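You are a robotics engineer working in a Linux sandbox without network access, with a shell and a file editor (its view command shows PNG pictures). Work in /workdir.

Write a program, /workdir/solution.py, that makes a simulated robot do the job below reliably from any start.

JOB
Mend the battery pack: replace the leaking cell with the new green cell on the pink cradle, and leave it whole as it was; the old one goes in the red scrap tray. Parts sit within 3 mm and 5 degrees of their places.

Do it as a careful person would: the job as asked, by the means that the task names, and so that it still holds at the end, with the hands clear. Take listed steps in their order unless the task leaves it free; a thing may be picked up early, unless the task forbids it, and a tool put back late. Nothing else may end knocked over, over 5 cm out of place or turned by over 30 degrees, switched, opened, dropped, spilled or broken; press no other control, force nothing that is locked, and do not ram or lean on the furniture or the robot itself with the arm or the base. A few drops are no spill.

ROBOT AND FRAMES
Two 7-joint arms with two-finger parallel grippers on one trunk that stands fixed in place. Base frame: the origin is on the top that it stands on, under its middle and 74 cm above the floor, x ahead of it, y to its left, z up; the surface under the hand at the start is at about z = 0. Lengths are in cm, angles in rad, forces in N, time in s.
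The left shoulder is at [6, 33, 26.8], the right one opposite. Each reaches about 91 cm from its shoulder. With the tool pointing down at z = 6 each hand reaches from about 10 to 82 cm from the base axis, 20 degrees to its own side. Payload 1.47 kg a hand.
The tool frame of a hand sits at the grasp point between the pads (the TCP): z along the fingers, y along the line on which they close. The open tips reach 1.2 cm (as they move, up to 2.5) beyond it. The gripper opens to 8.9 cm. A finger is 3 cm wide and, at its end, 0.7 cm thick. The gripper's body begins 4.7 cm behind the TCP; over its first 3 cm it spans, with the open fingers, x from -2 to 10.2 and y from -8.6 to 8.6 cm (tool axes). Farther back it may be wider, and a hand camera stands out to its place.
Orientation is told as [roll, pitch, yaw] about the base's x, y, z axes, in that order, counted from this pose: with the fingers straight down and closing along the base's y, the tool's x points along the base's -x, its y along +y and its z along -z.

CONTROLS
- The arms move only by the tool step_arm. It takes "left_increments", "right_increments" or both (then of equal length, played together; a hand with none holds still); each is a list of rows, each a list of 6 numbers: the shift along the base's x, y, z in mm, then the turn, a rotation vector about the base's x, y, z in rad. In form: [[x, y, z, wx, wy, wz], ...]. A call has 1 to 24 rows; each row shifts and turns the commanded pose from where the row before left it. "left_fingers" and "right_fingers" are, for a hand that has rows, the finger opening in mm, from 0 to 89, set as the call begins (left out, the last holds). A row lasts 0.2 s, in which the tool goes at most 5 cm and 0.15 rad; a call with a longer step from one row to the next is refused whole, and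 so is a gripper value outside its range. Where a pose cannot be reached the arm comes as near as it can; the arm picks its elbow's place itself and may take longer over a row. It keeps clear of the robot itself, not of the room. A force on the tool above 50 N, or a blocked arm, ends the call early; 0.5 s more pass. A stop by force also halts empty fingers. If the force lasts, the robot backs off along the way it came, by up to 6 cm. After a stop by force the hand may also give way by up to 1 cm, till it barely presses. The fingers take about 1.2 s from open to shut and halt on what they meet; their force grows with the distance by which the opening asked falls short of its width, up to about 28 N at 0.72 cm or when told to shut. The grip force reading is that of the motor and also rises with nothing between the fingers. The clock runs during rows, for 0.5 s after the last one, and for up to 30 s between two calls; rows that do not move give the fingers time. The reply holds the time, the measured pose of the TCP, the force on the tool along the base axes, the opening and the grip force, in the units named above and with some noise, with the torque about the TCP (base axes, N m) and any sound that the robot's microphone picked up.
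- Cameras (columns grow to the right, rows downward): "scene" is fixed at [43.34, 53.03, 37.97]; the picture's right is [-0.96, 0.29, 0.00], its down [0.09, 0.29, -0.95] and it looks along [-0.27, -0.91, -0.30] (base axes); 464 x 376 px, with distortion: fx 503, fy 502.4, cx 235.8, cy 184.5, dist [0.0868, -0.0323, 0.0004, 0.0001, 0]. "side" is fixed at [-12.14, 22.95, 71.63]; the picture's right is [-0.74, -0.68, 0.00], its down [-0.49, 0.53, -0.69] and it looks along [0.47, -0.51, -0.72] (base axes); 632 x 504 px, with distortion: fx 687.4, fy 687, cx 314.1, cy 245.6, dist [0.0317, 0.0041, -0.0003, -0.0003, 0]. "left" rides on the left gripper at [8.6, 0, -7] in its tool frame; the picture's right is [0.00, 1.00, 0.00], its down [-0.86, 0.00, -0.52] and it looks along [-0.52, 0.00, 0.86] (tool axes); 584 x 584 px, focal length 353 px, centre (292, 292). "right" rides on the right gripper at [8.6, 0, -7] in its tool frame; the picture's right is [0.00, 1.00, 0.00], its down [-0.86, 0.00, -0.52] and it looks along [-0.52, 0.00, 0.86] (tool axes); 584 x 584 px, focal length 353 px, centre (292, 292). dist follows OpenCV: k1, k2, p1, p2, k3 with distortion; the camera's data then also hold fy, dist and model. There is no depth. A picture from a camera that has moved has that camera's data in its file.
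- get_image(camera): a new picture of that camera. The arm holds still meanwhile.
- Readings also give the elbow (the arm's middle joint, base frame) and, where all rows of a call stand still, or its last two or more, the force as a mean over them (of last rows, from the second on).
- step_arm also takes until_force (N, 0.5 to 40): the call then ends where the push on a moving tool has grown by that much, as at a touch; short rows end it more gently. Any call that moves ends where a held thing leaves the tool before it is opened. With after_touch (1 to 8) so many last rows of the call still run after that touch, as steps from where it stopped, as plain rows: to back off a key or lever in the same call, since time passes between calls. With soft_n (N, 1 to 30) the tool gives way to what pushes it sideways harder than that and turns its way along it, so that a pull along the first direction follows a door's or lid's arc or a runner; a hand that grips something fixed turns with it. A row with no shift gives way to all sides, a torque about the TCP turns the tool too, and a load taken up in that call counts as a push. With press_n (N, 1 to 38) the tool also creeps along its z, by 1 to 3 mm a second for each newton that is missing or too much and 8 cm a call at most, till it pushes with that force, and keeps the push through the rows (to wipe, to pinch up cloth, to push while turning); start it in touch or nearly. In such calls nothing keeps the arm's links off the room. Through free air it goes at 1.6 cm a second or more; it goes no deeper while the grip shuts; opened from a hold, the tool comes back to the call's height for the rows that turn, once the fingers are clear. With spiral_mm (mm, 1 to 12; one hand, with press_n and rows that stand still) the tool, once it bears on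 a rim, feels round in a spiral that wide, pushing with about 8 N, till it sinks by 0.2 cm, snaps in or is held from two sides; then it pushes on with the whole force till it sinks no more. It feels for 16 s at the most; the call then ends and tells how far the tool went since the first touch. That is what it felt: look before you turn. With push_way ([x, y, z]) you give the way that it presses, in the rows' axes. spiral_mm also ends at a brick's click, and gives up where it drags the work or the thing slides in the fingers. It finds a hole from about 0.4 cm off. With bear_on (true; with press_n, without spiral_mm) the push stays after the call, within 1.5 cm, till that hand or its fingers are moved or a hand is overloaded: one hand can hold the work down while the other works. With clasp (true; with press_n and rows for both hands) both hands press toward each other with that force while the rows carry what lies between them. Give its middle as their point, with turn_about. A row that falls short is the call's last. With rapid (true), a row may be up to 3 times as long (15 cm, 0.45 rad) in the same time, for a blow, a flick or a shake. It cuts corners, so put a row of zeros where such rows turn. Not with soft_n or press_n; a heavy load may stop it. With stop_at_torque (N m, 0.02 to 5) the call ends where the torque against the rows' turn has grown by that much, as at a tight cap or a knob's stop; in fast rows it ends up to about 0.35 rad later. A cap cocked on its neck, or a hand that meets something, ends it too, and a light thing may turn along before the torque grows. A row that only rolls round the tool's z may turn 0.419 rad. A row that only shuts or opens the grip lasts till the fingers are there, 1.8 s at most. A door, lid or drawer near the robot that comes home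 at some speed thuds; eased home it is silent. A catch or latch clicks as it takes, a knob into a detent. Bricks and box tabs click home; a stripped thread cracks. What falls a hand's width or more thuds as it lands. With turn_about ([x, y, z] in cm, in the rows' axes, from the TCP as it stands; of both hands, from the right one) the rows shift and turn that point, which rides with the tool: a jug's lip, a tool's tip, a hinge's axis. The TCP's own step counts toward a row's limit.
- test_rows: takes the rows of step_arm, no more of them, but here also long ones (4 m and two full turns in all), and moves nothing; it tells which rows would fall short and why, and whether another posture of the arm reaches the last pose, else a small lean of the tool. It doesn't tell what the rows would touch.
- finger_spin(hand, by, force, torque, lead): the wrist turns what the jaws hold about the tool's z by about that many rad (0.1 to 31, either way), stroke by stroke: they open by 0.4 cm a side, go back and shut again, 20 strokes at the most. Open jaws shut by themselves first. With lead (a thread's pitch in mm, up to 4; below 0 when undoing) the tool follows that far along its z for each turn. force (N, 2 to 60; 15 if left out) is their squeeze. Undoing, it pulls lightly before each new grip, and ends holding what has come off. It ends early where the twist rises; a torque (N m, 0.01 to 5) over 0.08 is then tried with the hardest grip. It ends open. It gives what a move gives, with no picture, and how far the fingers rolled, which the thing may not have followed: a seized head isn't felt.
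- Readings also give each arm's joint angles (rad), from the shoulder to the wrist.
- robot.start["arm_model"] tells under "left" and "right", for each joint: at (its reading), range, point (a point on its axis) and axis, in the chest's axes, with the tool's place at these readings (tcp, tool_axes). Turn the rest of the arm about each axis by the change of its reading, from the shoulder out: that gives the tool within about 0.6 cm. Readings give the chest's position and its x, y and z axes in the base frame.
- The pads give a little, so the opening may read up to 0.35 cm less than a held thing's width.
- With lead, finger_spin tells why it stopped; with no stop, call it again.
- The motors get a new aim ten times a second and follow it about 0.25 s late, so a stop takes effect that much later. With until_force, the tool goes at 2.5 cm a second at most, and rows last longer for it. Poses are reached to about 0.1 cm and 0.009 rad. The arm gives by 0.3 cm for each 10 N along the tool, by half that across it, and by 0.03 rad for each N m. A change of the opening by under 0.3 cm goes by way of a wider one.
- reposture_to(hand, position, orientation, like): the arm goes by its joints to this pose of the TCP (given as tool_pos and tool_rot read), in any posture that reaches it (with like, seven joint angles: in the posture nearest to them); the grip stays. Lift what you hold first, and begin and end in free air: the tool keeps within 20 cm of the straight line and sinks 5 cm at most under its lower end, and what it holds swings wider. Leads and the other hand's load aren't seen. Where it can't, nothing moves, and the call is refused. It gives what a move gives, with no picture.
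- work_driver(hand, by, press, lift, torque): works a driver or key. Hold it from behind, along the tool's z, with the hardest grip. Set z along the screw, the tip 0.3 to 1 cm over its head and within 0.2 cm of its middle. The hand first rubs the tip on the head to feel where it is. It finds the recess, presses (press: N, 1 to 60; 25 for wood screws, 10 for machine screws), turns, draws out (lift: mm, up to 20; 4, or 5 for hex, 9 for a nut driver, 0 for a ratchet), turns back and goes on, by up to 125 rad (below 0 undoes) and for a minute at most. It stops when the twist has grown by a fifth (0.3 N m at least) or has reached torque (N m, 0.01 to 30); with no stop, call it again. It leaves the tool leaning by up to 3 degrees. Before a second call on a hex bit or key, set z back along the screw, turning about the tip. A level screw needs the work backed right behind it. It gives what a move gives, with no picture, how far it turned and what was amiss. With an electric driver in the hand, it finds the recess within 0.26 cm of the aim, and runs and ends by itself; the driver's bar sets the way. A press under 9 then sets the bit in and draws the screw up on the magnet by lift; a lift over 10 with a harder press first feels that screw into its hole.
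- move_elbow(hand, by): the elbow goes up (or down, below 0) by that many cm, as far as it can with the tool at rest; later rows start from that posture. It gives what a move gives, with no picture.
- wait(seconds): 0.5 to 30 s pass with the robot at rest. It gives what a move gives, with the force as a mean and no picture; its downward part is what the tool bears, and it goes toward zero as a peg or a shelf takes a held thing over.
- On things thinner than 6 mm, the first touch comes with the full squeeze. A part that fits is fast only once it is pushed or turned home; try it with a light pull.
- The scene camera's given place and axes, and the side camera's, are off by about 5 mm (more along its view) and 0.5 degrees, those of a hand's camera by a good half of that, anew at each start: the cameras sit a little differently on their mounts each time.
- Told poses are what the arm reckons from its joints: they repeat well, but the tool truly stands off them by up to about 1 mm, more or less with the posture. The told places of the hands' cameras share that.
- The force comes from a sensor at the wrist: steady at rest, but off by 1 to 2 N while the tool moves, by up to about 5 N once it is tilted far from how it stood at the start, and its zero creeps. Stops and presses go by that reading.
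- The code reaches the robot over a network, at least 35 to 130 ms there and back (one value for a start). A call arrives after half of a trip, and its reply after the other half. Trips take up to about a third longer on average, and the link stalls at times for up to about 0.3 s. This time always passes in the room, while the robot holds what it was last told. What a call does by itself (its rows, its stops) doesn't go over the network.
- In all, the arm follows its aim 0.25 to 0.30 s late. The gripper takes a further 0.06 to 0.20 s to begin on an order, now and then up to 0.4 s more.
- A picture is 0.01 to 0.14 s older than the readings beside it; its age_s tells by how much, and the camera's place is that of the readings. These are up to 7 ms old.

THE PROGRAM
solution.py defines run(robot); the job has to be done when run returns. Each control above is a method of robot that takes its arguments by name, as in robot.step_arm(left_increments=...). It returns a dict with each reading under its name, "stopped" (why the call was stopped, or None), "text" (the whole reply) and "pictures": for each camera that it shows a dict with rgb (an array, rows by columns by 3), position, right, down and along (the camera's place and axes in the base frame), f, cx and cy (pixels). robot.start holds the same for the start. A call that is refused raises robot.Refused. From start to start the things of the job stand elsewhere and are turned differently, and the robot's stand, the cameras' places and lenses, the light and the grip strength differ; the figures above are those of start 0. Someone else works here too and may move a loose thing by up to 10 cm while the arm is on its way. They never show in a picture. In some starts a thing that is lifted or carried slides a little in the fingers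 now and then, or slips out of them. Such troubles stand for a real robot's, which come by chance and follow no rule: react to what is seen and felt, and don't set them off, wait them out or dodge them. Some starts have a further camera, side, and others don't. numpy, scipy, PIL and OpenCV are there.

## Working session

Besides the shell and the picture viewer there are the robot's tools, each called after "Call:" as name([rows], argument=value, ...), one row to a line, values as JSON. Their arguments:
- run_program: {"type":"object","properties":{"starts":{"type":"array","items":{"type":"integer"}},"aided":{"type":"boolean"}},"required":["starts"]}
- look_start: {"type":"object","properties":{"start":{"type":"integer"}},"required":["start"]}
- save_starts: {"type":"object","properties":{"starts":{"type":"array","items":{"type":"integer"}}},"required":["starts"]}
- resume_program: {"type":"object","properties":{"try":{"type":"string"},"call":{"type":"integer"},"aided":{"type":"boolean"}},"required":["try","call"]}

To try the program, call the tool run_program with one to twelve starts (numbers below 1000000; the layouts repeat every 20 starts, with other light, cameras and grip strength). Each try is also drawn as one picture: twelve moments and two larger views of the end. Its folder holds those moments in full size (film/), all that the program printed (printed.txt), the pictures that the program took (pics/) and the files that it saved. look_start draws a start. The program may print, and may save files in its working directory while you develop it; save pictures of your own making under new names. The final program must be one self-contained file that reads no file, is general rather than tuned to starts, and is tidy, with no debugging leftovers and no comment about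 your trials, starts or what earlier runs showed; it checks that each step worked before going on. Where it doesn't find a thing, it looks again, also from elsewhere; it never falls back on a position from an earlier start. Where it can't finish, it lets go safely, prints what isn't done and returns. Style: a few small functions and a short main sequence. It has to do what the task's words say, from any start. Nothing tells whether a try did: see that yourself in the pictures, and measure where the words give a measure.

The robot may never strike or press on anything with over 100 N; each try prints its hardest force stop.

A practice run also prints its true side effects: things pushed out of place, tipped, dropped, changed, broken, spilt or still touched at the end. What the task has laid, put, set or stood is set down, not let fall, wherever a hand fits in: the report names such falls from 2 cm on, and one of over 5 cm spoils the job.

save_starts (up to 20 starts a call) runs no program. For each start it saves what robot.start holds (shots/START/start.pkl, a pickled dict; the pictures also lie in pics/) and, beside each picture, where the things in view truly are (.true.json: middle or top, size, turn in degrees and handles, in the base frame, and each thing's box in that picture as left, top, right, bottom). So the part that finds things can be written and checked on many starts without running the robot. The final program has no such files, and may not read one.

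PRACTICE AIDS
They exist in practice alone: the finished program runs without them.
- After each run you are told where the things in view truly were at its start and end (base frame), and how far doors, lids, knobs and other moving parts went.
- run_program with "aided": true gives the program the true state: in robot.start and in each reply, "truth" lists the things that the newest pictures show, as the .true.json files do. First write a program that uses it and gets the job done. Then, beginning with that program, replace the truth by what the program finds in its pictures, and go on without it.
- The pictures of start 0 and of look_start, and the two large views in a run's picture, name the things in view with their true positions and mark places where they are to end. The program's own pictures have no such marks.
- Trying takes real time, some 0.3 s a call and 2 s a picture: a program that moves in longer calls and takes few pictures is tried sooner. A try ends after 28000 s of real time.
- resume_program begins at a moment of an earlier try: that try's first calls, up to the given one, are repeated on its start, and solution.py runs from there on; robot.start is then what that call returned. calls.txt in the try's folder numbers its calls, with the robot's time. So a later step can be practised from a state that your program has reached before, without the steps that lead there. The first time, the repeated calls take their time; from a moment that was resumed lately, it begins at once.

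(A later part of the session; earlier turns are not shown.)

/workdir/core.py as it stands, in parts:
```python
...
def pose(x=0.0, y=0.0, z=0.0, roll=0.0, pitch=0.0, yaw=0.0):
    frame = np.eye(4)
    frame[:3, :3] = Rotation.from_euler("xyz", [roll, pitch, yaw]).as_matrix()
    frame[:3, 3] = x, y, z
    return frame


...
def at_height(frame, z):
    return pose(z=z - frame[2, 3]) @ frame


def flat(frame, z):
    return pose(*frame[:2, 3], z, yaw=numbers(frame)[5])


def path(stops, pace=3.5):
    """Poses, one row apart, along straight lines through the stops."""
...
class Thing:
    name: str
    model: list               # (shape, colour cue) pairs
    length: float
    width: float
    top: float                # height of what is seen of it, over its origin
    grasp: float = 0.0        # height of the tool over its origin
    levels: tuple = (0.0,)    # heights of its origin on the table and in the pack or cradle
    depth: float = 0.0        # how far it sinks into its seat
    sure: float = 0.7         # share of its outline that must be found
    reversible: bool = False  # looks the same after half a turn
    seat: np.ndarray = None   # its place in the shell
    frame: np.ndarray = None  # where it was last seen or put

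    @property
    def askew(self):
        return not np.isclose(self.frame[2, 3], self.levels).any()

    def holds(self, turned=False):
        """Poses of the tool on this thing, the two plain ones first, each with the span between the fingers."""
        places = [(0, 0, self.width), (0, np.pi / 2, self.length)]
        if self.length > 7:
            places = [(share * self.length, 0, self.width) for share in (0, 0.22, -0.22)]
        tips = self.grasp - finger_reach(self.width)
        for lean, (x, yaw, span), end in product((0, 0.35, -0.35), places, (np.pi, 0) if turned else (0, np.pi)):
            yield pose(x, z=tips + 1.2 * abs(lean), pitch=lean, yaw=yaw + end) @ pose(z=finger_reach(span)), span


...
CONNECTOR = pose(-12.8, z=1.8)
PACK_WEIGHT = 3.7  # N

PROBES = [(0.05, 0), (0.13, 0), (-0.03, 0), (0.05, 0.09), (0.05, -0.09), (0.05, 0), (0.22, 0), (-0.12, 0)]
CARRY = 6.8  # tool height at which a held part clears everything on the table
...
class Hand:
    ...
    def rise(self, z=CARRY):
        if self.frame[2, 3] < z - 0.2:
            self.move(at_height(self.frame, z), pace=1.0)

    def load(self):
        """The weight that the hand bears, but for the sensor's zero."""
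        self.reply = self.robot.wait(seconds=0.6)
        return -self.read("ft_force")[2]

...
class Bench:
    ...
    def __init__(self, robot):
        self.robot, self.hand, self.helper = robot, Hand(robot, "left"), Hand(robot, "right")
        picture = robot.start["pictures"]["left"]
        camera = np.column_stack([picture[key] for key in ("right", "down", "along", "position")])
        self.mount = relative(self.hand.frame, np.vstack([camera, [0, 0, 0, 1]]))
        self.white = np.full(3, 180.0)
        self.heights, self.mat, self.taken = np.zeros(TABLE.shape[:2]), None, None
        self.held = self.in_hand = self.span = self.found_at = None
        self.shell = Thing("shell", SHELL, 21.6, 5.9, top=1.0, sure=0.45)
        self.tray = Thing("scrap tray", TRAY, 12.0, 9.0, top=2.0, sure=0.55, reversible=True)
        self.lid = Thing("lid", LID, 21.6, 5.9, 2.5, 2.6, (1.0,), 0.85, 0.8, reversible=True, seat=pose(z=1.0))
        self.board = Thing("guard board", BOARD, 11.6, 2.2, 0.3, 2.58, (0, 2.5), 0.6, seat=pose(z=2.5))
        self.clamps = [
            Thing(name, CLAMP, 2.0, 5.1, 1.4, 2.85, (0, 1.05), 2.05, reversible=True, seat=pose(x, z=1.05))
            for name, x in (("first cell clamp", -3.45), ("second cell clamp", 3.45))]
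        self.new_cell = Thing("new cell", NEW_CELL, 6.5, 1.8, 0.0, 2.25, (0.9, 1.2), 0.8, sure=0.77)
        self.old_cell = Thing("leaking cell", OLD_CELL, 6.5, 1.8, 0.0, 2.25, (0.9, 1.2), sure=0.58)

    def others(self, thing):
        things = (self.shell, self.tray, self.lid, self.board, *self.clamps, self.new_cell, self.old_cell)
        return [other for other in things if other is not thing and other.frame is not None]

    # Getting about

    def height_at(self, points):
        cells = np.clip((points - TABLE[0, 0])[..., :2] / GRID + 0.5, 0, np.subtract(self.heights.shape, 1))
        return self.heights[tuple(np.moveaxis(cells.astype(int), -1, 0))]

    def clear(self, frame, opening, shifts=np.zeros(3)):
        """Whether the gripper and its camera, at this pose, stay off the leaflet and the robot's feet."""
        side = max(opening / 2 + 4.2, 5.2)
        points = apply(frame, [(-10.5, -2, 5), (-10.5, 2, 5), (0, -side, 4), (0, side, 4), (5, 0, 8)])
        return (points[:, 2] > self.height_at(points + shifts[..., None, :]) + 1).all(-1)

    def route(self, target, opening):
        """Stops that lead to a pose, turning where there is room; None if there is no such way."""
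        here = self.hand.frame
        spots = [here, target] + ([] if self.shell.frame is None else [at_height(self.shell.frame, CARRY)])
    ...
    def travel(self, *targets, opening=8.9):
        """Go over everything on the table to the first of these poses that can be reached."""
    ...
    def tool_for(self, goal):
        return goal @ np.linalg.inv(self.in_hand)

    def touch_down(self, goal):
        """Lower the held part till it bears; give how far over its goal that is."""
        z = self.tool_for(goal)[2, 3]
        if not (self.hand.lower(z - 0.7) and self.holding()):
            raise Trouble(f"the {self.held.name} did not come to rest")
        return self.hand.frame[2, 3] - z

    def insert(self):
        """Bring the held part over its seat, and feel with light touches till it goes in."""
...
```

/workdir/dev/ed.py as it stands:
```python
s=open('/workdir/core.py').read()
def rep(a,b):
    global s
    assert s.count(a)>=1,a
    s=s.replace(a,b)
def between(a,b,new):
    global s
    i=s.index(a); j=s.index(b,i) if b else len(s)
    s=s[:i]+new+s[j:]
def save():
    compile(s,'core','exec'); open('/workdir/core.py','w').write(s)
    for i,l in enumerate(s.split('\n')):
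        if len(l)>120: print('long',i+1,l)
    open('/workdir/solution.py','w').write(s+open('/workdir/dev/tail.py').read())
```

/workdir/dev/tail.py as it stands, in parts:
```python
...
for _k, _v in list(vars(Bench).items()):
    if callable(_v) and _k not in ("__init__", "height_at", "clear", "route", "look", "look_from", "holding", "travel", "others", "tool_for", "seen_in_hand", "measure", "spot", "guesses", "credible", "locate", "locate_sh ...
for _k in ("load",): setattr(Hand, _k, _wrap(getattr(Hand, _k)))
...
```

Call:
run_program(starts=[1000,2101,3202,4303,5404,6505,7606,8707,9808,10909])

```text
start 1000: the program ran to its end; ended at 329 s after 294 calls; force stops 0; side effects: none; picture: runs/023_start1000/film.png
truly, at the start (base frame, cm): green cell middle [14.9, -15.3, 0.9], turned -109.0 degrees; battery pack lid middle [28.3, -11.0, 2.2], turned -90.0 degrees; scrap top [29.8, -33.2, 0.4], turned 0.0 degrees; battery leaflet middle [56.3, -23.2, 13.3], turned -87.0 degrees; battery pack shell middle [28.3, -12.3, 1.5], turned -90.0 degrees; copier memory module middle [44.3, 15.9, 2.3], turned -90.0 degrees; pink cradle middle [28.3, 6.2, 0.5], turned 0.0 degrees; copier memory module middle [44.3, 19.9, 2.3], turned -90.0 degrees; red scrap tray middle [29.8, -33.2, 1.1], turned 0.0 degrees; parts rack middle [37.3, 20.4, 0.9], turned -90.0 degrees
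truly, at the end (base frame, cm): green cell middle [26.7, -10.9, 1.2], turned -90.0 degrees; battery pack lid middle [28.3, -10.8, 2.2], turned -90.0 degrees; leaking cell middle [29.9, -33.4, 1.3], turned -90.0 degrees; scrap top [29.8, -33.2, 0.4], turned 0.0 degrees; battery pack shell middle [28.3, -12.1, 1.5], turned -90.0 degrees; red scrap tray middle [29.8, -33.2, 1.1], turned 0.0 degrees; battery leaflet middle [56.3, -23.2, 13.3], turned -87.0 degrees; pink cradle middle [28.3, 6.2, 0.5], turned 0.0 degrees; knurled thumb nut middle [27.8, 15.2, 2.4], turned 90.0 degrees
The pack is mended.

start 2101: the program ran to its end; ended at 338 s after 295 calls; force stops 0; side effects: none; picture: runs/023_start2101/film.png
truly, at the start (base frame, cm): green cell middle [30.2, -19.1, 0.9], turned 145.0 degrees; battery pack lid middle [18.3, -16.0, 2.2], turned -90.0 degrees; scrap top [19.8, -38.2, 0.4], turned 0.0 degrees; copier memory module middle [34.3, 10.9, 2.3], turned -90.0 degrees; battery leaflet middle [47.2, -24.4, 13.3], turned -91.0 degrees; copier memory module middle [34.3, 14.9, 2.3], turned -90.0 degrees; black power module middle [24.8, 12.4, 2.7], turned -90.0 degrees; square case fan middle [34.3, 19.9, 3.4], turned -90.0 degrees; parts rack middle [27.3, 15.4, 0.9], turned -90.0 degrees; pink cradle middle [18.3, 1.2, 0.5], turned 0.0 degrees; knurled thumb nut middle [17.8, 10.2, 2.4], turned 90.0 degrees; gold heat sink middle [24.8, 19.4, 2.8], turned -90.0 degrees; battery pack shell middle [18.3, -17.3, 1.5], turned -90.0 degrees; knurled thumb nut middle [17.8, 15.7, 2.4], turned 90.0 degrees; purple boot stick middle [17.8, 20.4, 3.3], turned -90.0 degrees; red scrap tray middle [19.8, -38.2, 1.1], turned 0.0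 degrees
truly, at the end (base frame, cm): green cell middle [16.5, -16.1, 1.2], turned -89.0 degrees; battery pack lid middle [18.3, -16.0, 2.2], turned -89.0 degrees; leaking cell middle [19.8, -38.4, 1.3], turned 0.0 degrees; scrap top [19.8, -38.2, 0.4], turned 0.0 degrees; battery pack shell middle [18.3, -17.3, 1.5], turned -90.0 degrees; battery leaflet middle [47.2, -24.4, 13.3], turned -91.0 degrees; red scrap tray middle [19.8, -38.2, 1.1], turned 0.0 degrees; pink cradle middle [18.3, 1.2, 0.5], turned 0.0 degrees; knurled thumb nut middle [17.8, 10.2, 2.4], turned 90.0 degrees; copier memory module middle [34.3, 10.9, 2.3], turned -90.0 degrees; black power module middle [24.8, 12.4, 2.7], turned -90.0 degrees
The pack is mended.

start 3202: the program ran to its end; ended at 324 s after 297 calls; force stops 0; side effects: none; picture: runs/023_start3202/film.png
truly, at the start (base frame, cm): green cell middle [13.7, -15.0, 0.9], turned -147.0 degrees; battery pack lid middle [28.3, -11.0, 2.2], turned -90.0 degrees; scrap top [38.5, -19.0, 0.4], turned -79.0 degrees; red scrap tray middle [38.5, -19.0, 1.1], turned -79.0 degrees; battery leaflet middle [56.4, -16.6, 13.3], turned -88.0 degrees; copier memory module middle [44.3, 15.9, 2.3], turned -90.0 degrees; battery pack shell middle [28.3, -12.3, 1.5], turned -90.0 degrees; copier memory module middle [44.3, 19.9, 2.3], turned -90.0 degrees; black power module middle [34.8, 17.4, 2.7], turned -90.0 degrees; pink cradle middle [28.3, 6.2, 0.5], turned 0.0 degrees; square case fan middle [44.3, 24.9, 3.4], turned -90.0 degrees; knurled thumb nut middle [27.8, 15.2, 2.4], turned 90.0 degrees; parts rack middle [37.3, 20.4, 0.9], turned -90.0 degrees; gold heat sink middle [34.8, 24.4, 2.8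], turned -90.0 degrees; knurled thumb nut middle [27.8, 20.7, 2.4], turned 90.0 degrees; purple boot stick middle [27.8, 25.4, 3.3], turned -90.0 degrees
truly, at the end (base frame, cm): green cell middle [26.7, -11.0, 1.2], turned -90.0 degrees; battery pack lid middle [28.3, -11.0, 2.2], turned -89.0 degrees; leaking cell middle [38.6, -19.1, 1.3], turned -90.0 degrees; scrap top [38.5, -19.0, 0.4], turned -79.0 degrees; battery pack shell middle [28.4, -12.3, 1.5], turned -90.0 degrees; red scrap tray middle [38.5, -19.0, 1.1], turned -79.0 degrees; battery leaflet middle [56.4, -16.6, 13.3], turned -88.0 degrees; pink cradle middle [28.3, 6.2, 0.5], turned 0.0 degrees
The pack is mended.

start 4303: the program ran to its end; ended at 338 s after 299 calls; force stops 0; side effects: none; picture: runs/023_start4303/film.png
truly, at the start (base frame, cm): green cell middle [25.3, -27.5, 0.9], turned 119.0 degrees; battery pack lid middle [18.3, -16.0, 2.2], turned -90.0 degrees; scrap top [19.8, -38.2, 0.4], turned 0.0 degrees; red scrap tray middle [19.8, -38.2, 1.1], turned 0.0 degrees; battery leaflet middle [46.2, -23.1, 13.3], turned -71.0 degrees; battery pack shell middle [18.3, -17.3, 1.5], turned -90.0 degrees; copier memory module middle [34.3, 10.9, 2.3], turned -90.0 degrees; copier memory module middle [34.3, 14.9, 2.3], turned -90.0 degrees; square case fan middle [34.3, 19.9, 3.4], turned -90.0 degrees; black power module middle [24.8, 12.4, 2.7], turned -90.0 degrees; parts rack middle [27.3, 15.4, 0.9], turned -90.0 degrees; gold heat sink middle [24.8, 19.4, 2.8], turned -90.0 degrees; pink cradle middle [18.3, 1.2, 0.5], turned 0.0 degrees; knurled thumb nut middle [17.8, 10.2, 2.4], turned 90.0 degrees
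truly, at the end (base frame, cm): green cell middle [16.6, -16.1, 1.2], turned -90.0 degrees; battery pack lid middle [18.3, -16.0, 2.2], turned -90.0 degrees; leaking cell middle [19.9, -38.3, 1.3], turned 0.0 degrees; scrap top [19.8, -38.2, 0.4], turned 0.0 degrees; battery leaflet middle [46.2, -23.1, 13.3], turned -71.0 degrees; battery pack shell middle [18.3, -17.3, 1.5], turned -90.0 degrees; red scrap tray middle [19.8, -38.2, 1.1], turned 0.0 degrees; pink cradle middle [18.3, 1.2, 0.5], turned 0.0 degrees; knurled thumb nut middle [17.8, 10.2, 2.4], turned 90.0 degrees; copier memory module middle [34.3, 10.9, 2.3], turned -90.0 degrees; black power module middle [24.8, 12.4, 2.7], turned -90.0 degrees
The pack is mended.

start 5404: the program ran to its end; ended at 349 s after 288 calls; force stops 0; side effects: none; picture: runs/023_start5404/film.png
truly, at the start (base frame, cm): green cell middle [36.6, -10.4, 0.9], turned 134.0 degrees; battery pack lid middle [28.3, -11.0, 2.2], turned -90.0 degrees; scrap top [29.8, -33.2, 0.4], turned 0.0 degrees; red scrap tray middle [29.8, -33.2, 1.1], turned 0.0 degrees; battery leaflet middle [53.9, -17.1, 13.3], turned -87.0 degrees; copier memory module middle [44.3, 15.9, 2.3], turned -90.0 degrees; battery pack shell middle [28.3, -12.3, 1.5], turned -90.0 degrees; copier memory module middle [44.3, 19.9, 2.3], turned -90.0 degrees; black power module middle [34.8, 17.4, 2.7], turned -90.0 degrees; pink cradle middle [28.3, 6.2, 0.5], turned 0.0 degrees; knurled thumb nut middle [27.8, 15.2, 2.4], turned 90.0 degrees; square case fan middle [44.3, 24.9, 3.4], turned -90.0 degrees; parts rack middle [37.3, 20.4, 0.9], turned -90.0 degrees; gold heat sink middle [34.8, 24.4, 2.8], turned -90.0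 degrees
truly, at the end (base frame, cm): green cell middle [26.6, -11.0, 1.2], turned -90.0 degrees; battery pack lid middle [28.4, -11.0, 2.2], turned -90.0 degrees; leaking cell middle [29.9, -33.2, 1.3], turned -90.0 degrees; scrap top [29.8, -33.2, 0.4], turned 0.0 degrees; battery pack shell middle [28.4, -12.3, 1.5], turned -90.0 degrees; red scrap tray middle [29.8, -33.2, 1.1], turned 0.0 degrees; battery leaflet middle [53.9, -17.1, 13.3], turned -87.0 degrees; pink cradle middle [28.3, 6.2, 0.5], turned 0.0 degrees
The pack is mended.

start 6505: the program ran to its end; ended at 374 s after 329 calls; force stops 0; side effects: none; picture: runs/023_start6505/film.png
truly, at the start (base frame, cm): green cell middle [17.2, -3.6, 0.9], turned 176.0 degrees; battery pack lid middle [28.3, -11.0, 2.2], turned -90.0 degrees; scrap top [39.4, -19.3, 0.4], turned 113.0 degrees; battery leaflet middle [59.8, -12.1, 13.3], turned -93.0 degrees; copier memory module middle [44.3, 15.9, 2.3], turned -90.0 degrees; copier memory module middle [44.3, 19.9, 2.3], turned -90.0 degrees; red scrap tray middle [39.4, -19.3, 1.1], turned 113.0 degrees; black power module middle [34.8, 17.4, 2.7], turned -90.0 degrees; pink cradle middle [28.3, 6.2, 0.5], turned 0.0 degrees; square case fan middle [44.3, 24.9, 3.4], turned -90.0 degrees; parts rack middle [37.3, 20.4, 0.9], turned -90.0 degrees; knurled thumb nut middle [27.8, 15.2, 2.4], turned 90.0 degrees; battery pack shell middle [28.3, -12.3, 1.5], turned -90.0 degrees; gold heat sink middle [34.8, 24.4, 2.8], turned -90.0 degrees; knurled thumb nut middle [27.8, 20.7, 2.4], turned 90.0 degrees; purple boot stick middle [27.8, 25.4, 3.3], turned -90.0 degrees
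truly, at the end (base frame, cm): green cell middle [26.7, -11.0, 1.2], turned -90.0 degrees; battery pack lid middle [28.4, -11.0, 2.2], turned -90.0 degrees; leaking cell middle [39.4, -19.3, 1.3], turned -90.0 degrees; scrap top [39.4, -19.3, 0.4], turned 113.0 degrees; battery pack shell middle [28.4, -12.3, 1.5], turned -90.0 degrees; red scrap tray middle [39.4, -19.3, 1.1], turned 113.0 degrees; pink cradle middle [28.3, 6.2, 0.5], turned 0.0 degrees; battery leaflet middle [59.8, -12.1, 13.3], turned -93.0 degrees
Setback: the new cell has slid in the fingers
The pack is mended.

start 7606: the program ran to its end; ended at 346 s after 302 calls; force stops 0; side effects: none; picture: runs/023_start7606/film.png
truly, at the start (base frame, cm): green cell middle [28.4, -27.5, 0.9], turned 165.0 degrees; battery pack lid middle [18.3, -16.0, 2.2], turned -90.0 degrees; scrap top [19.8, -38.2, 0.4], turned 0.0 degrees; red scrap tray middle [19.8, -38.2, 1.1], turned 0.0 degrees; battery leaflet middle [48.4, -19.1, 13.3], turned -90.0 degrees; copier memory module middle [34.3, 10.9, 2.3], turned -90.0 degrees; copier memory module middle [34.3, 14.9, 2.3], turned -90.0 degrees; battery pack shell middle [18.3, -17.3, 1.5], turned -90.0 degrees; square case fan middle [34.3, 19.9, 3.4], turned -90.0 degrees; black power module middle [24.8, 12.4, 2.7], turned -90.0 degrees; parts rack middle [27.3, 15.4, 0.9], turned -90.0 degrees; pink cradle middle [18.3, 1.2, 0.5], turned 0.0 degrees; knurled thumb nut middle [17.8, 10.2, 2.4], turned 90.0 degrees; copier leaflet middle [53.5, 39.0, 13.3], turned -90.0 degrees
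truly, at the end (base frame, cm): green cell middle [16.7, -16.1, 1.2], turned -90.0 degrees; battery pack lid middle [18.3, -16.1, 2.2], turned -90.0 degrees; leaking cell middle [19.9, -38.1, 1.3], turned 0.0 degrees; scrap top [19.8, -38.2, 0.4], turned 0.0 degrees; battery pack shell middle [18.3, -17.4, 1.5], turned -90.0 degrees; battery leaflet middle [48.4, -19.1, 13.3], turned -90.0 degrees; red scrap tray middle [19.8, -38.2, 1.1], turned 0.0 degrees; pink cradle middle [18.3, 1.2, 0.5], turned 0.0 degrees; knurled thumb nut middle [17.8, 10.2, 2.4], turned 90.0 degrees; copier memory module middle [34.3, 10.9, 2.3], turned -90.0 degrees; black power module middle [24.8, 12.4, 2.7], turned -90.0 degrees
The pack is mended.

start 8707: the program ran to its end; ended at 339 s after 307 calls; force stops 0; side effects: none; picture: runs/023_start8707/film.png
truly, at the start (base frame, cm): green cell middle [40.7, -11.1, 0.9], turned -113.0 degrees; battery pack lid middle [28.3, -16.0, 2.2], turned -90.0 degrees; scrap top [38.3, -24.0, 0.4], turned -98.0 degrees; battery leaflet middle [57.3, -16.4, 13.3], turned -90.0 degrees; copier memory module middle [44.3, 10.9, 2.3], turned -90.0 degrees; copier memory module middle [44.3, 14.9, 2.3], turned -90.0 degrees; black power module middle [34.8, 12.4, 2.7], turned -90.0 degrees; pink cradle middle [28.3, 1.2, 0.5], turned 0.0 degrees; red scrap tray middle [38.3, -24.0, 1.1], turned -98.0 degrees; battery pack shell middle [28.3, -17.3, 1.5], turned -90.0 degrees; parts rack middle [37.3, 15.4, 0.9], turned -90.0 degrees; square case fan middle [44.3, 19.9, 3.4], turned -90.0 degrees
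truly, at the end (base frame, cm): green cell middle [26.6, -16.1, 1.2], turned -90.0 degrees; battery pack lid middle [28.4, -16.1, 2.2], turned -90.0 degrees; leaking cell middle [38.3, -24.2, 1.3], turned -90.0 degrees; scrap top [38.3, -24.0, 0.4], turned -98.0 degrees; battery pack shell middle [28.4, -17.4, 1.5], turned -90.0 degrees; red scrap tray middle [38.3, -24.0, 1.1], turned -98.0 degrees; pink cradle middle [28.3, 1.2, 0.5], turned 0.0 degrees; battery leaflet middle [57.3, -16.4, 13.3], turned -90.0 degrees; knurled thumb nut middle [27.8, 10.2, 2.4], turned 90.0 degrees; black power module middle [34.8, 12.4, 2.7], turned -90.0 degrees
The pack is mended.

start 9808: the program ran to its end; ended at 325 s after 301 calls; force stops 0; side effects: none; picture: runs/023_start9808/film.png
truly, at the start (base frame, cm): green cell middle [35.2, -14.1, 0.9], turned -157.0 degrees; battery pack lid middle [23.3, -11.0, 2.2], turned -90.0 degrees; scrap top [24.8, -33.2, 0.4], turned 0.0 degrees; battery leaflet middle [54.0, -16.1, 13.3], turned -101.0 degrees; red scrap tray middle [24.8, -33.2, 1.1], turned 0.0 degrees; copier memory module middle [39.3, 15.9, 2.3], turned -90.0 degrees; copier memory module middle [39.3, 19.9, 2.3], turned -90.0 degrees; black power module middle [29.8, 17.4, 2.7], turned -90.0 degrees; pink cradle middle [23.3, 6.2, 0.5], turned 0.0 degrees; battery pack shell middle [23.3, -12.3, 1.5], turned -90.0 degrees; square case fan middle [39.3, 24.9, 3.4], turned -90.0 degrees; parts rack middle [32.3, 20.4, 0.9], turned -90.0 degrees; knurled thumb nut middle [22.8, 15.2, 2.4], turned 90.0 degrees; gold heat sink middle [29.8, 24.4, 2.8], turned -90.0 degrees; knurled thumb nut middle [22.8, 20.7, 2.4], turned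 90.0 degrees; purple boot stick middle [22.8, 25.4, 3.3], turned -90.0 degrees
truly, at the end (base frame, cm): green cell middle [21.7, -11.1, 1.2], turned -90.0 degrees; battery pack lid middle [23.3, -11.0, 2.2], turned -90.0 degrees; leaking cell middle [24.8, -33.2, 1.3], turned -90.0 degrees; scrap top [24.8, -33.2, 0.4], turned 0.0 degrees; battery pack shell middle [23.3, -12.3, 1.5], turned -90.0 degrees; red scrap tray middle [24.8, -33.2, 1.1], turned 0.0 degrees; battery leaflet middle [54.0, -16.1, 13.3], turned -101.0 degrees; pink cradle middle [23.3, 6.2, 0.5], turned 0.0 degrees; knurled thumb nut middle [22.8, 15.2, 2.4], turned 90.0 degrees
The pack is mended.

start 10909: the program ran to its end; ended at 424 s after 366 calls; force stops 0; side effects: none; picture: runs/023_start10909/film.png
truly, at the start (base frame, cm): green cell middle [8.8, -9.9, 0.9], turned 23.0 degrees; battery pack lid middle [18.3, -16.0, 2.2], turned -90.0 degrees; scrap top [19.8, -38.2, 0.4], turned 0.0 degrees; copier memory module middle [34.3, 10.9, 2.3], turned -90.0 degrees; battery leaflet middle [44.7, -22.0, 13.3], turned -74.0 degrees; copier memory module middle [34.3, 14.9, 2.3], turned -90.0 degrees; black power module middle [24.8, 12.4, 2.7], turned -90.0 degrees; square case fan middle [34.3, 19.9, 3.4], turned -90.0 degrees; parts rack middle [27.3, 15.4, 0.9], turned -90.0 degrees; pink cradle middle [18.3, 1.2, 0.5], turned 0.0 degrees; knurled thumb nut middle [17.8, 10.2, 2.4], turned 90.0 degrees; battery pack shell middle [18.3, -17.3, 1.5], turned -90.0 degrees; red scrap tray middle [19.8, -38.2, 1.1], turned 0.0 degrees
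truly, at the end (base frame, cm): green cell middle [12.7, -15.1, 1.2], turned -89.0 degrees; battery pack lid middle [14.3, -15.1, 2.2], turned -89.0 degrees; leaking cell middle [19.7, -38.1, 1.3], turned 0.0 degrees; scrap top [19.8, -38.2, 0.4], turned 0.0 degrees; battery leaflet middle [44.7, -22.0, 13.3], turned -74.0 degrees; battery pack shell middle [14.3, -16.4, 1.5], turned -89.0 degrees; red scrap tray middle [19.8, -38.2, 1.1], turned 0.0 degrees; pink cradle middle [18.3, 1.2, 0.5], turned 0.0 degrees; knurled thumb nut middle [17.8, 10.2, 2.4], turned 90.0 degrees; copier memory module middle [34.3, 10.9, 2.3], turned -90.0 degrees; black power module middle [24.8, 12.4, 2.7], turned -90.0 degrees
Setback: the lid does not go into its place
Setback: the lid does not go into its place
The pack is mended.
```

```bash
cd /workdir && awk '$1>=270' runs/023_start10909/calls.txt | awk '{printf "%s:%s%s ", $1, ($4=="step_arm"?"s":$4=="get_image"?"IMG":$4=="test_rows"?"t":$4), ($4=="step_arm"?sprintf("%.1f",$2-p):""); p=$2}'; echo; python3 - <<'E'
import glob,cv2,json,numpy as np
F=sorted(glob.glob('/workdir/runs/023_start10909/pics/*_left.png'))[-12:]; ims=[]
for f in F:
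    j=json.load(open(f[:-3]+'json')); im=cv2.resize(cv2.imread(f),(300,300),interpolation=cv2.INTER_AREA)
    cv2.putText(im,f[-12:-9]+' '+str(np.round(j['position'],1)),(3,14),0,.45,(0,255,255),1); ims.append(im)
cv2.imwrite('/workdir/pics/a.png',np.vstack([np.hstack(ims[i:i+4]) for i in range(0,12,4)]))
E
```

```text
270:s315.9 271:s0.8 272:IMG 273:t 274:s1.4 275:s2.8 276:s1.6 277:IMG 278:s1.7 279:t 280:s1.6 281:s1.2 282:s0.8 283:t 284:s0.8 285:t 286:s1.6 287:s3.8 288:s1.7 289:t 290:s0.8 291:t 292:s0.8 293:s3.9 294:s1.6 295:s1.2 296:s1.2 297:s1.4 298:wait 299:t 300:s1.4 301:s0.8 302:IMG 303:t 304:s0.9 305:s0.8 306:IMG 307:t 308:s1.3 309:s2.9 310:s1.6 311:IMG 312:s1.6 313:t 314:s1.6 315:s2.3 316:s1.0 317:t 318:s0.8 319:t 320:s1.6 321:s5.2 322:s1.2 323:s1.6 324:s1.2 325:t 326:s1.2 327:s0.8 328:IMG 329:t 330:s2.0 331:s0.9 332:IMG 333:t 334:s2.2 335:s0.8 336:IMG 337:wait 338:t 339:s1.4 340:s0.8 341:IMG 342:t 343:s0.8 344:s2.7 345:s1.6 346:IMG 347:s1.7 348:t 349:s2.0 350:s2.8 351:IMG 352:s1.4 353:s0.8 354:IMG 355:s2.3 356:s2.2 357:s1.4 358:s0.8 359:s0.8 360:wait 361:s1.8 362:s1.9 363:s1.4 364:s0.8 365:t 366:s2.2 
```

View /workdir/pics/a.png

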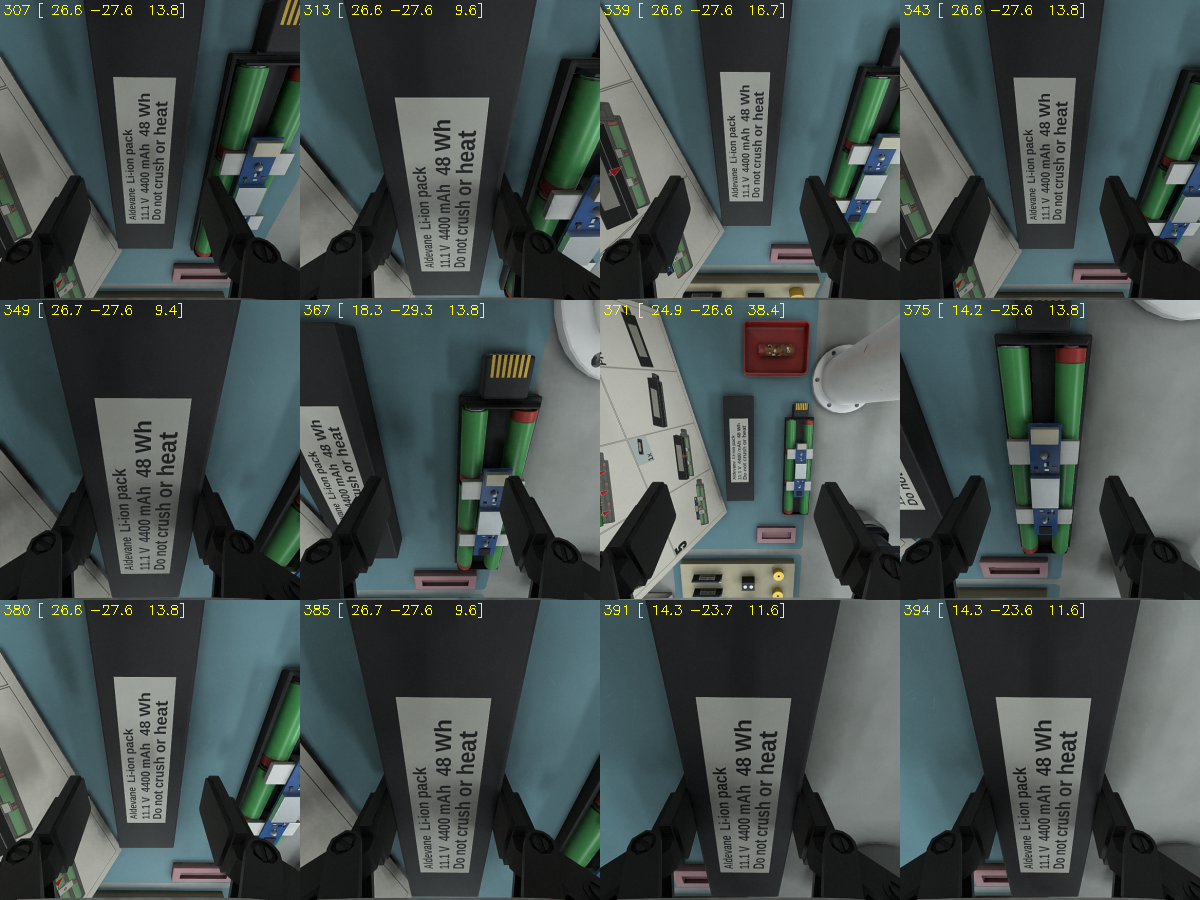

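```bash
cd /workdir && cat > solution.py <<'E'
def run(robot):
    r = robot.get_image(camera="left"); t = r["truth"]; t = t["things"] if isinstance(t, dict) else t
    print(robot.start["left_tool_pos"], [(x["name"], x["centre"], x["tilt"]) for x in t if "pack" in x["name"]])
E
```

```text
(no output)
```

Call:
resume_program(try="023_start10909", call=280, aided=true)

```text
start 10909: the program ran to its end; ended at 326 s after 1 calls; force stops 0; side effects: bp lid is still touched; picture: runs/024_start10909/film.png
truly, at the start (base frame, cm): green cell middle [8.8, -9.9, 0.9], turned 23.0 degrees; battery pack lid middle [18.3, -16.0, 2.2], turned -90.0 degrees; scrap top [19.8, -38.2, 0.4], turned 0.0 degrees; copier memory module middle [34.3, 10.9, 2.3], turned -90.0 degrees; battery leaflet middle [44.7, -22.0, 13.3], turned -74.0 degrees; copier memory module middle [34.3, 14.9, 2.3], turned -90.0 degrees; black power module middle [24.8, 12.4, 2.7], turned -90.0 degrees; square case fan middle [34.3, 19.9, 3.4], turned -90.0 degrees; parts rack middle [27.3, 15.4, 0.9], turned -90.0 degrees; pink cradle middle [18.3, 1.2, 0.5], turned 0.0 degrees; knurled thumb nut middle [17.8, 10.2, 2.4], turned 90.0 degrees; battery pack shell middle [18.3, -17.3, 1.5], turned -90.0 degrees; red scrap tray middle [19.8, -38.2, 1.1], turned 0.0 degrees
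truly, at the end (base frame, cm): green cell middle [12.5, -8.2, 1.2], turned -89.0 degrees; green cell middle [12.7, -15.1, 1.2], turned -89.0 degrees; green cell middle [12.7, -22.0, 1.2], turned -89.0 degrees; green cell middle [16.0, -8.2, 1.2], turned 91.0 degrees; white cell clamp middle [14.3, -11.7, 1.8], turned -90.0 degrees; white cell clamp middle [14.4, -18.5, 1.8], turned -89.0 degrees; blue guard board middle [14.2, -15.0, 2.8], turned -89.0 degrees; battery pack lid middle [18.2, -15.9, 4.1], turned -89.0 degrees; leaking cell middle [19.7, -38.1, 1.3], turned 0.0 degrees; scrap top [19.8, -38.2, 0.4], turned 0.0 degrees; battery pack shell middle [14.3, -16.4, 1.5], turned -89.0 degrees; pink cradle middle [18.3, 1.2, 0.5], turned 0.0 degrees; red scrap tray middle [19.8, -38.2, 1.1], turned 0.0 degrees; knurled thumb nut middle [17.8, 10.2, 2.4], turned 90.0 degrees; battery leaflet middle [44.7, -22.0, 13.3], turned -74.0 degrees; black power module middle [24.8, 12.4, 2.7], turned -90.0 degrees
[18.18, -15.89, 6.84] [('battery pack lid', [18.2, -15.9, 4.1], 1), ('battery pack shell', [14.3, -16.4, 1.5], 0)]
```

```bash
cd /workdir && cp core.py solution.py
```

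```text
(no output)
```

```bash
cd /workdir && cmp core.py solution.py && cmp core.py dev/core_v6.py && grep -n -E "CARRY|\.rise\(|slack|is self\.lid" core.py && grep -n -E "^_(DROPS|FAKE|CRADLE)" dev/tail.py | cut -c1-40
```

```text
159:CARRY = 6.8  # tool height at which a held part clears everything on the table
394:    def rise(self, z=CARRY):
455:        spots = [here, target] + ([] if self.shell.frame is None else [at_height(self.shell.frame, CARRY)])
464:        self.hand.rise()
548:            overs = [at_height(flat(expected, 0) @ hold, CARRY + 3 * thing.askew) for hold in holds]
611:        unwanted = self.mat if thing is self.lid else ~self.mat * (2 if thing.model is CLAMP else 0)
657:        if -z < (1.2 if thing is self.lid else 0.3):
709:        self.travel(at_height(self.tool_for(goals[0]), CARRY))
722:        self.travel(at_height(self.tool_for(flat(self.hand.frame @ self.in_hand, 0)), CARRY))
723:        for slack in (0.9, 0.9, 0.9, 1.5):
726:                self.travel(at_height(self.tool_for(spot), CARRY))
727:                if self.touch_down(spot) < slack:
735:        self.hand.rise()
747:        self.hand.rise(CARRY + 3)
774:        if helper.frame[2, 3] < CARRY:
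808:    bench.hand.rise()
91:_DROPS = 0; _carry = [0, None, None];
92:_FAKE = 1; _fake = []
139:_CRADLE = 0
```

```bash
cd /workdir && sed -i 's/^_FAKE = 1/_FAKE = 0/; s/"__init__", "height_at",/"__init__", "carry_to", "height_at",/' dev/tail.py && python3 - <<'E'
import sys; sys.path.insert(0,'/workdir/dev')
from ed import *
rep('''    reversible: bool = False  # looks the same after half a turn
''','''    play: float = 0.6         # how far it can slide down in the fingers and still be held
    reversible: bool = False  # looks the same after half a turn
''')
rep('(1.0,), 0.85, 0.8, reversible=True, seat=pose(z=1.0))','(1.0,), 0.85,\n                         sure=0.8, play=1.8, reversible=True, seat=pose(z=1.0))')
rep('''PACK_WEIGHT = 3.7  # N
''','''PACK_HEIGHT = 3.1  # without the lid
PACK_WEIGHT = 3.7  # N
''')
rep("CARRY = 6.8  # tool height at which a held part clears everything on the table","CARRY = 6.8  # tool height at which the fingers clear everything on the table")
rep('''    # Getting about

''','''    # Getting about

    @property
    def safe_height(self):
        """The tool height at which a held part clears the pack even if it slides."""
        return max(CARRY, PACK_HEIGHT + self.held.grasp + self.held.play) if self.held else CARRY

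''')
rep('''        spots = [here, target] + ([] if self.shell.frame is None else [at_height(self.shell.frame, CARRY)])
''','''        spots = [here, target] + ([] if self.shell.frame is None else [at_height(self.shell.frame, self.safe_height)])
''')
rep('''        self.hand.rise()
        for target in targets:''','''        self.hand.rise(self.safe_height)
        for target in targets:''')
rep("if -z < (1.2 if thing is self.lid else 0.3):","if -z < thing.play / 2:")
rep('''    def touch_down(self, goal):''','''    def carry_to(self, goal):
        self.travel(at_height(self.tool_for(goal), self.safe_height))

    def touch_down(self, goal):''')
rep("self.travel(at_height(self.tool_for(goals[0]), CARRY))","self.carry_to(goals[0])")
rep("self.travel(at_height(self.tool_for(flat(self.hand.frame @ self.in_hand, 0)), CARRY))","self.carry_to(flat(self.hand.frame @ self.in_hand, 0))")
rep("self.travel(at_height(self.tool_for(spot), CARRY))","self.carry_to(spot)")
rep("for slack in (0.9, 0.9, 0.9, 1.5):","for slack in (0.9, part.play + 0.3, part.play + 0.3, part.play + 0.9):")
save()
E
cp core.py dev/core_v7.py && cp core.py solution.py && diff dev/core_v6.py solution.py | grep -c '^[<>]'
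```

```text
29
```

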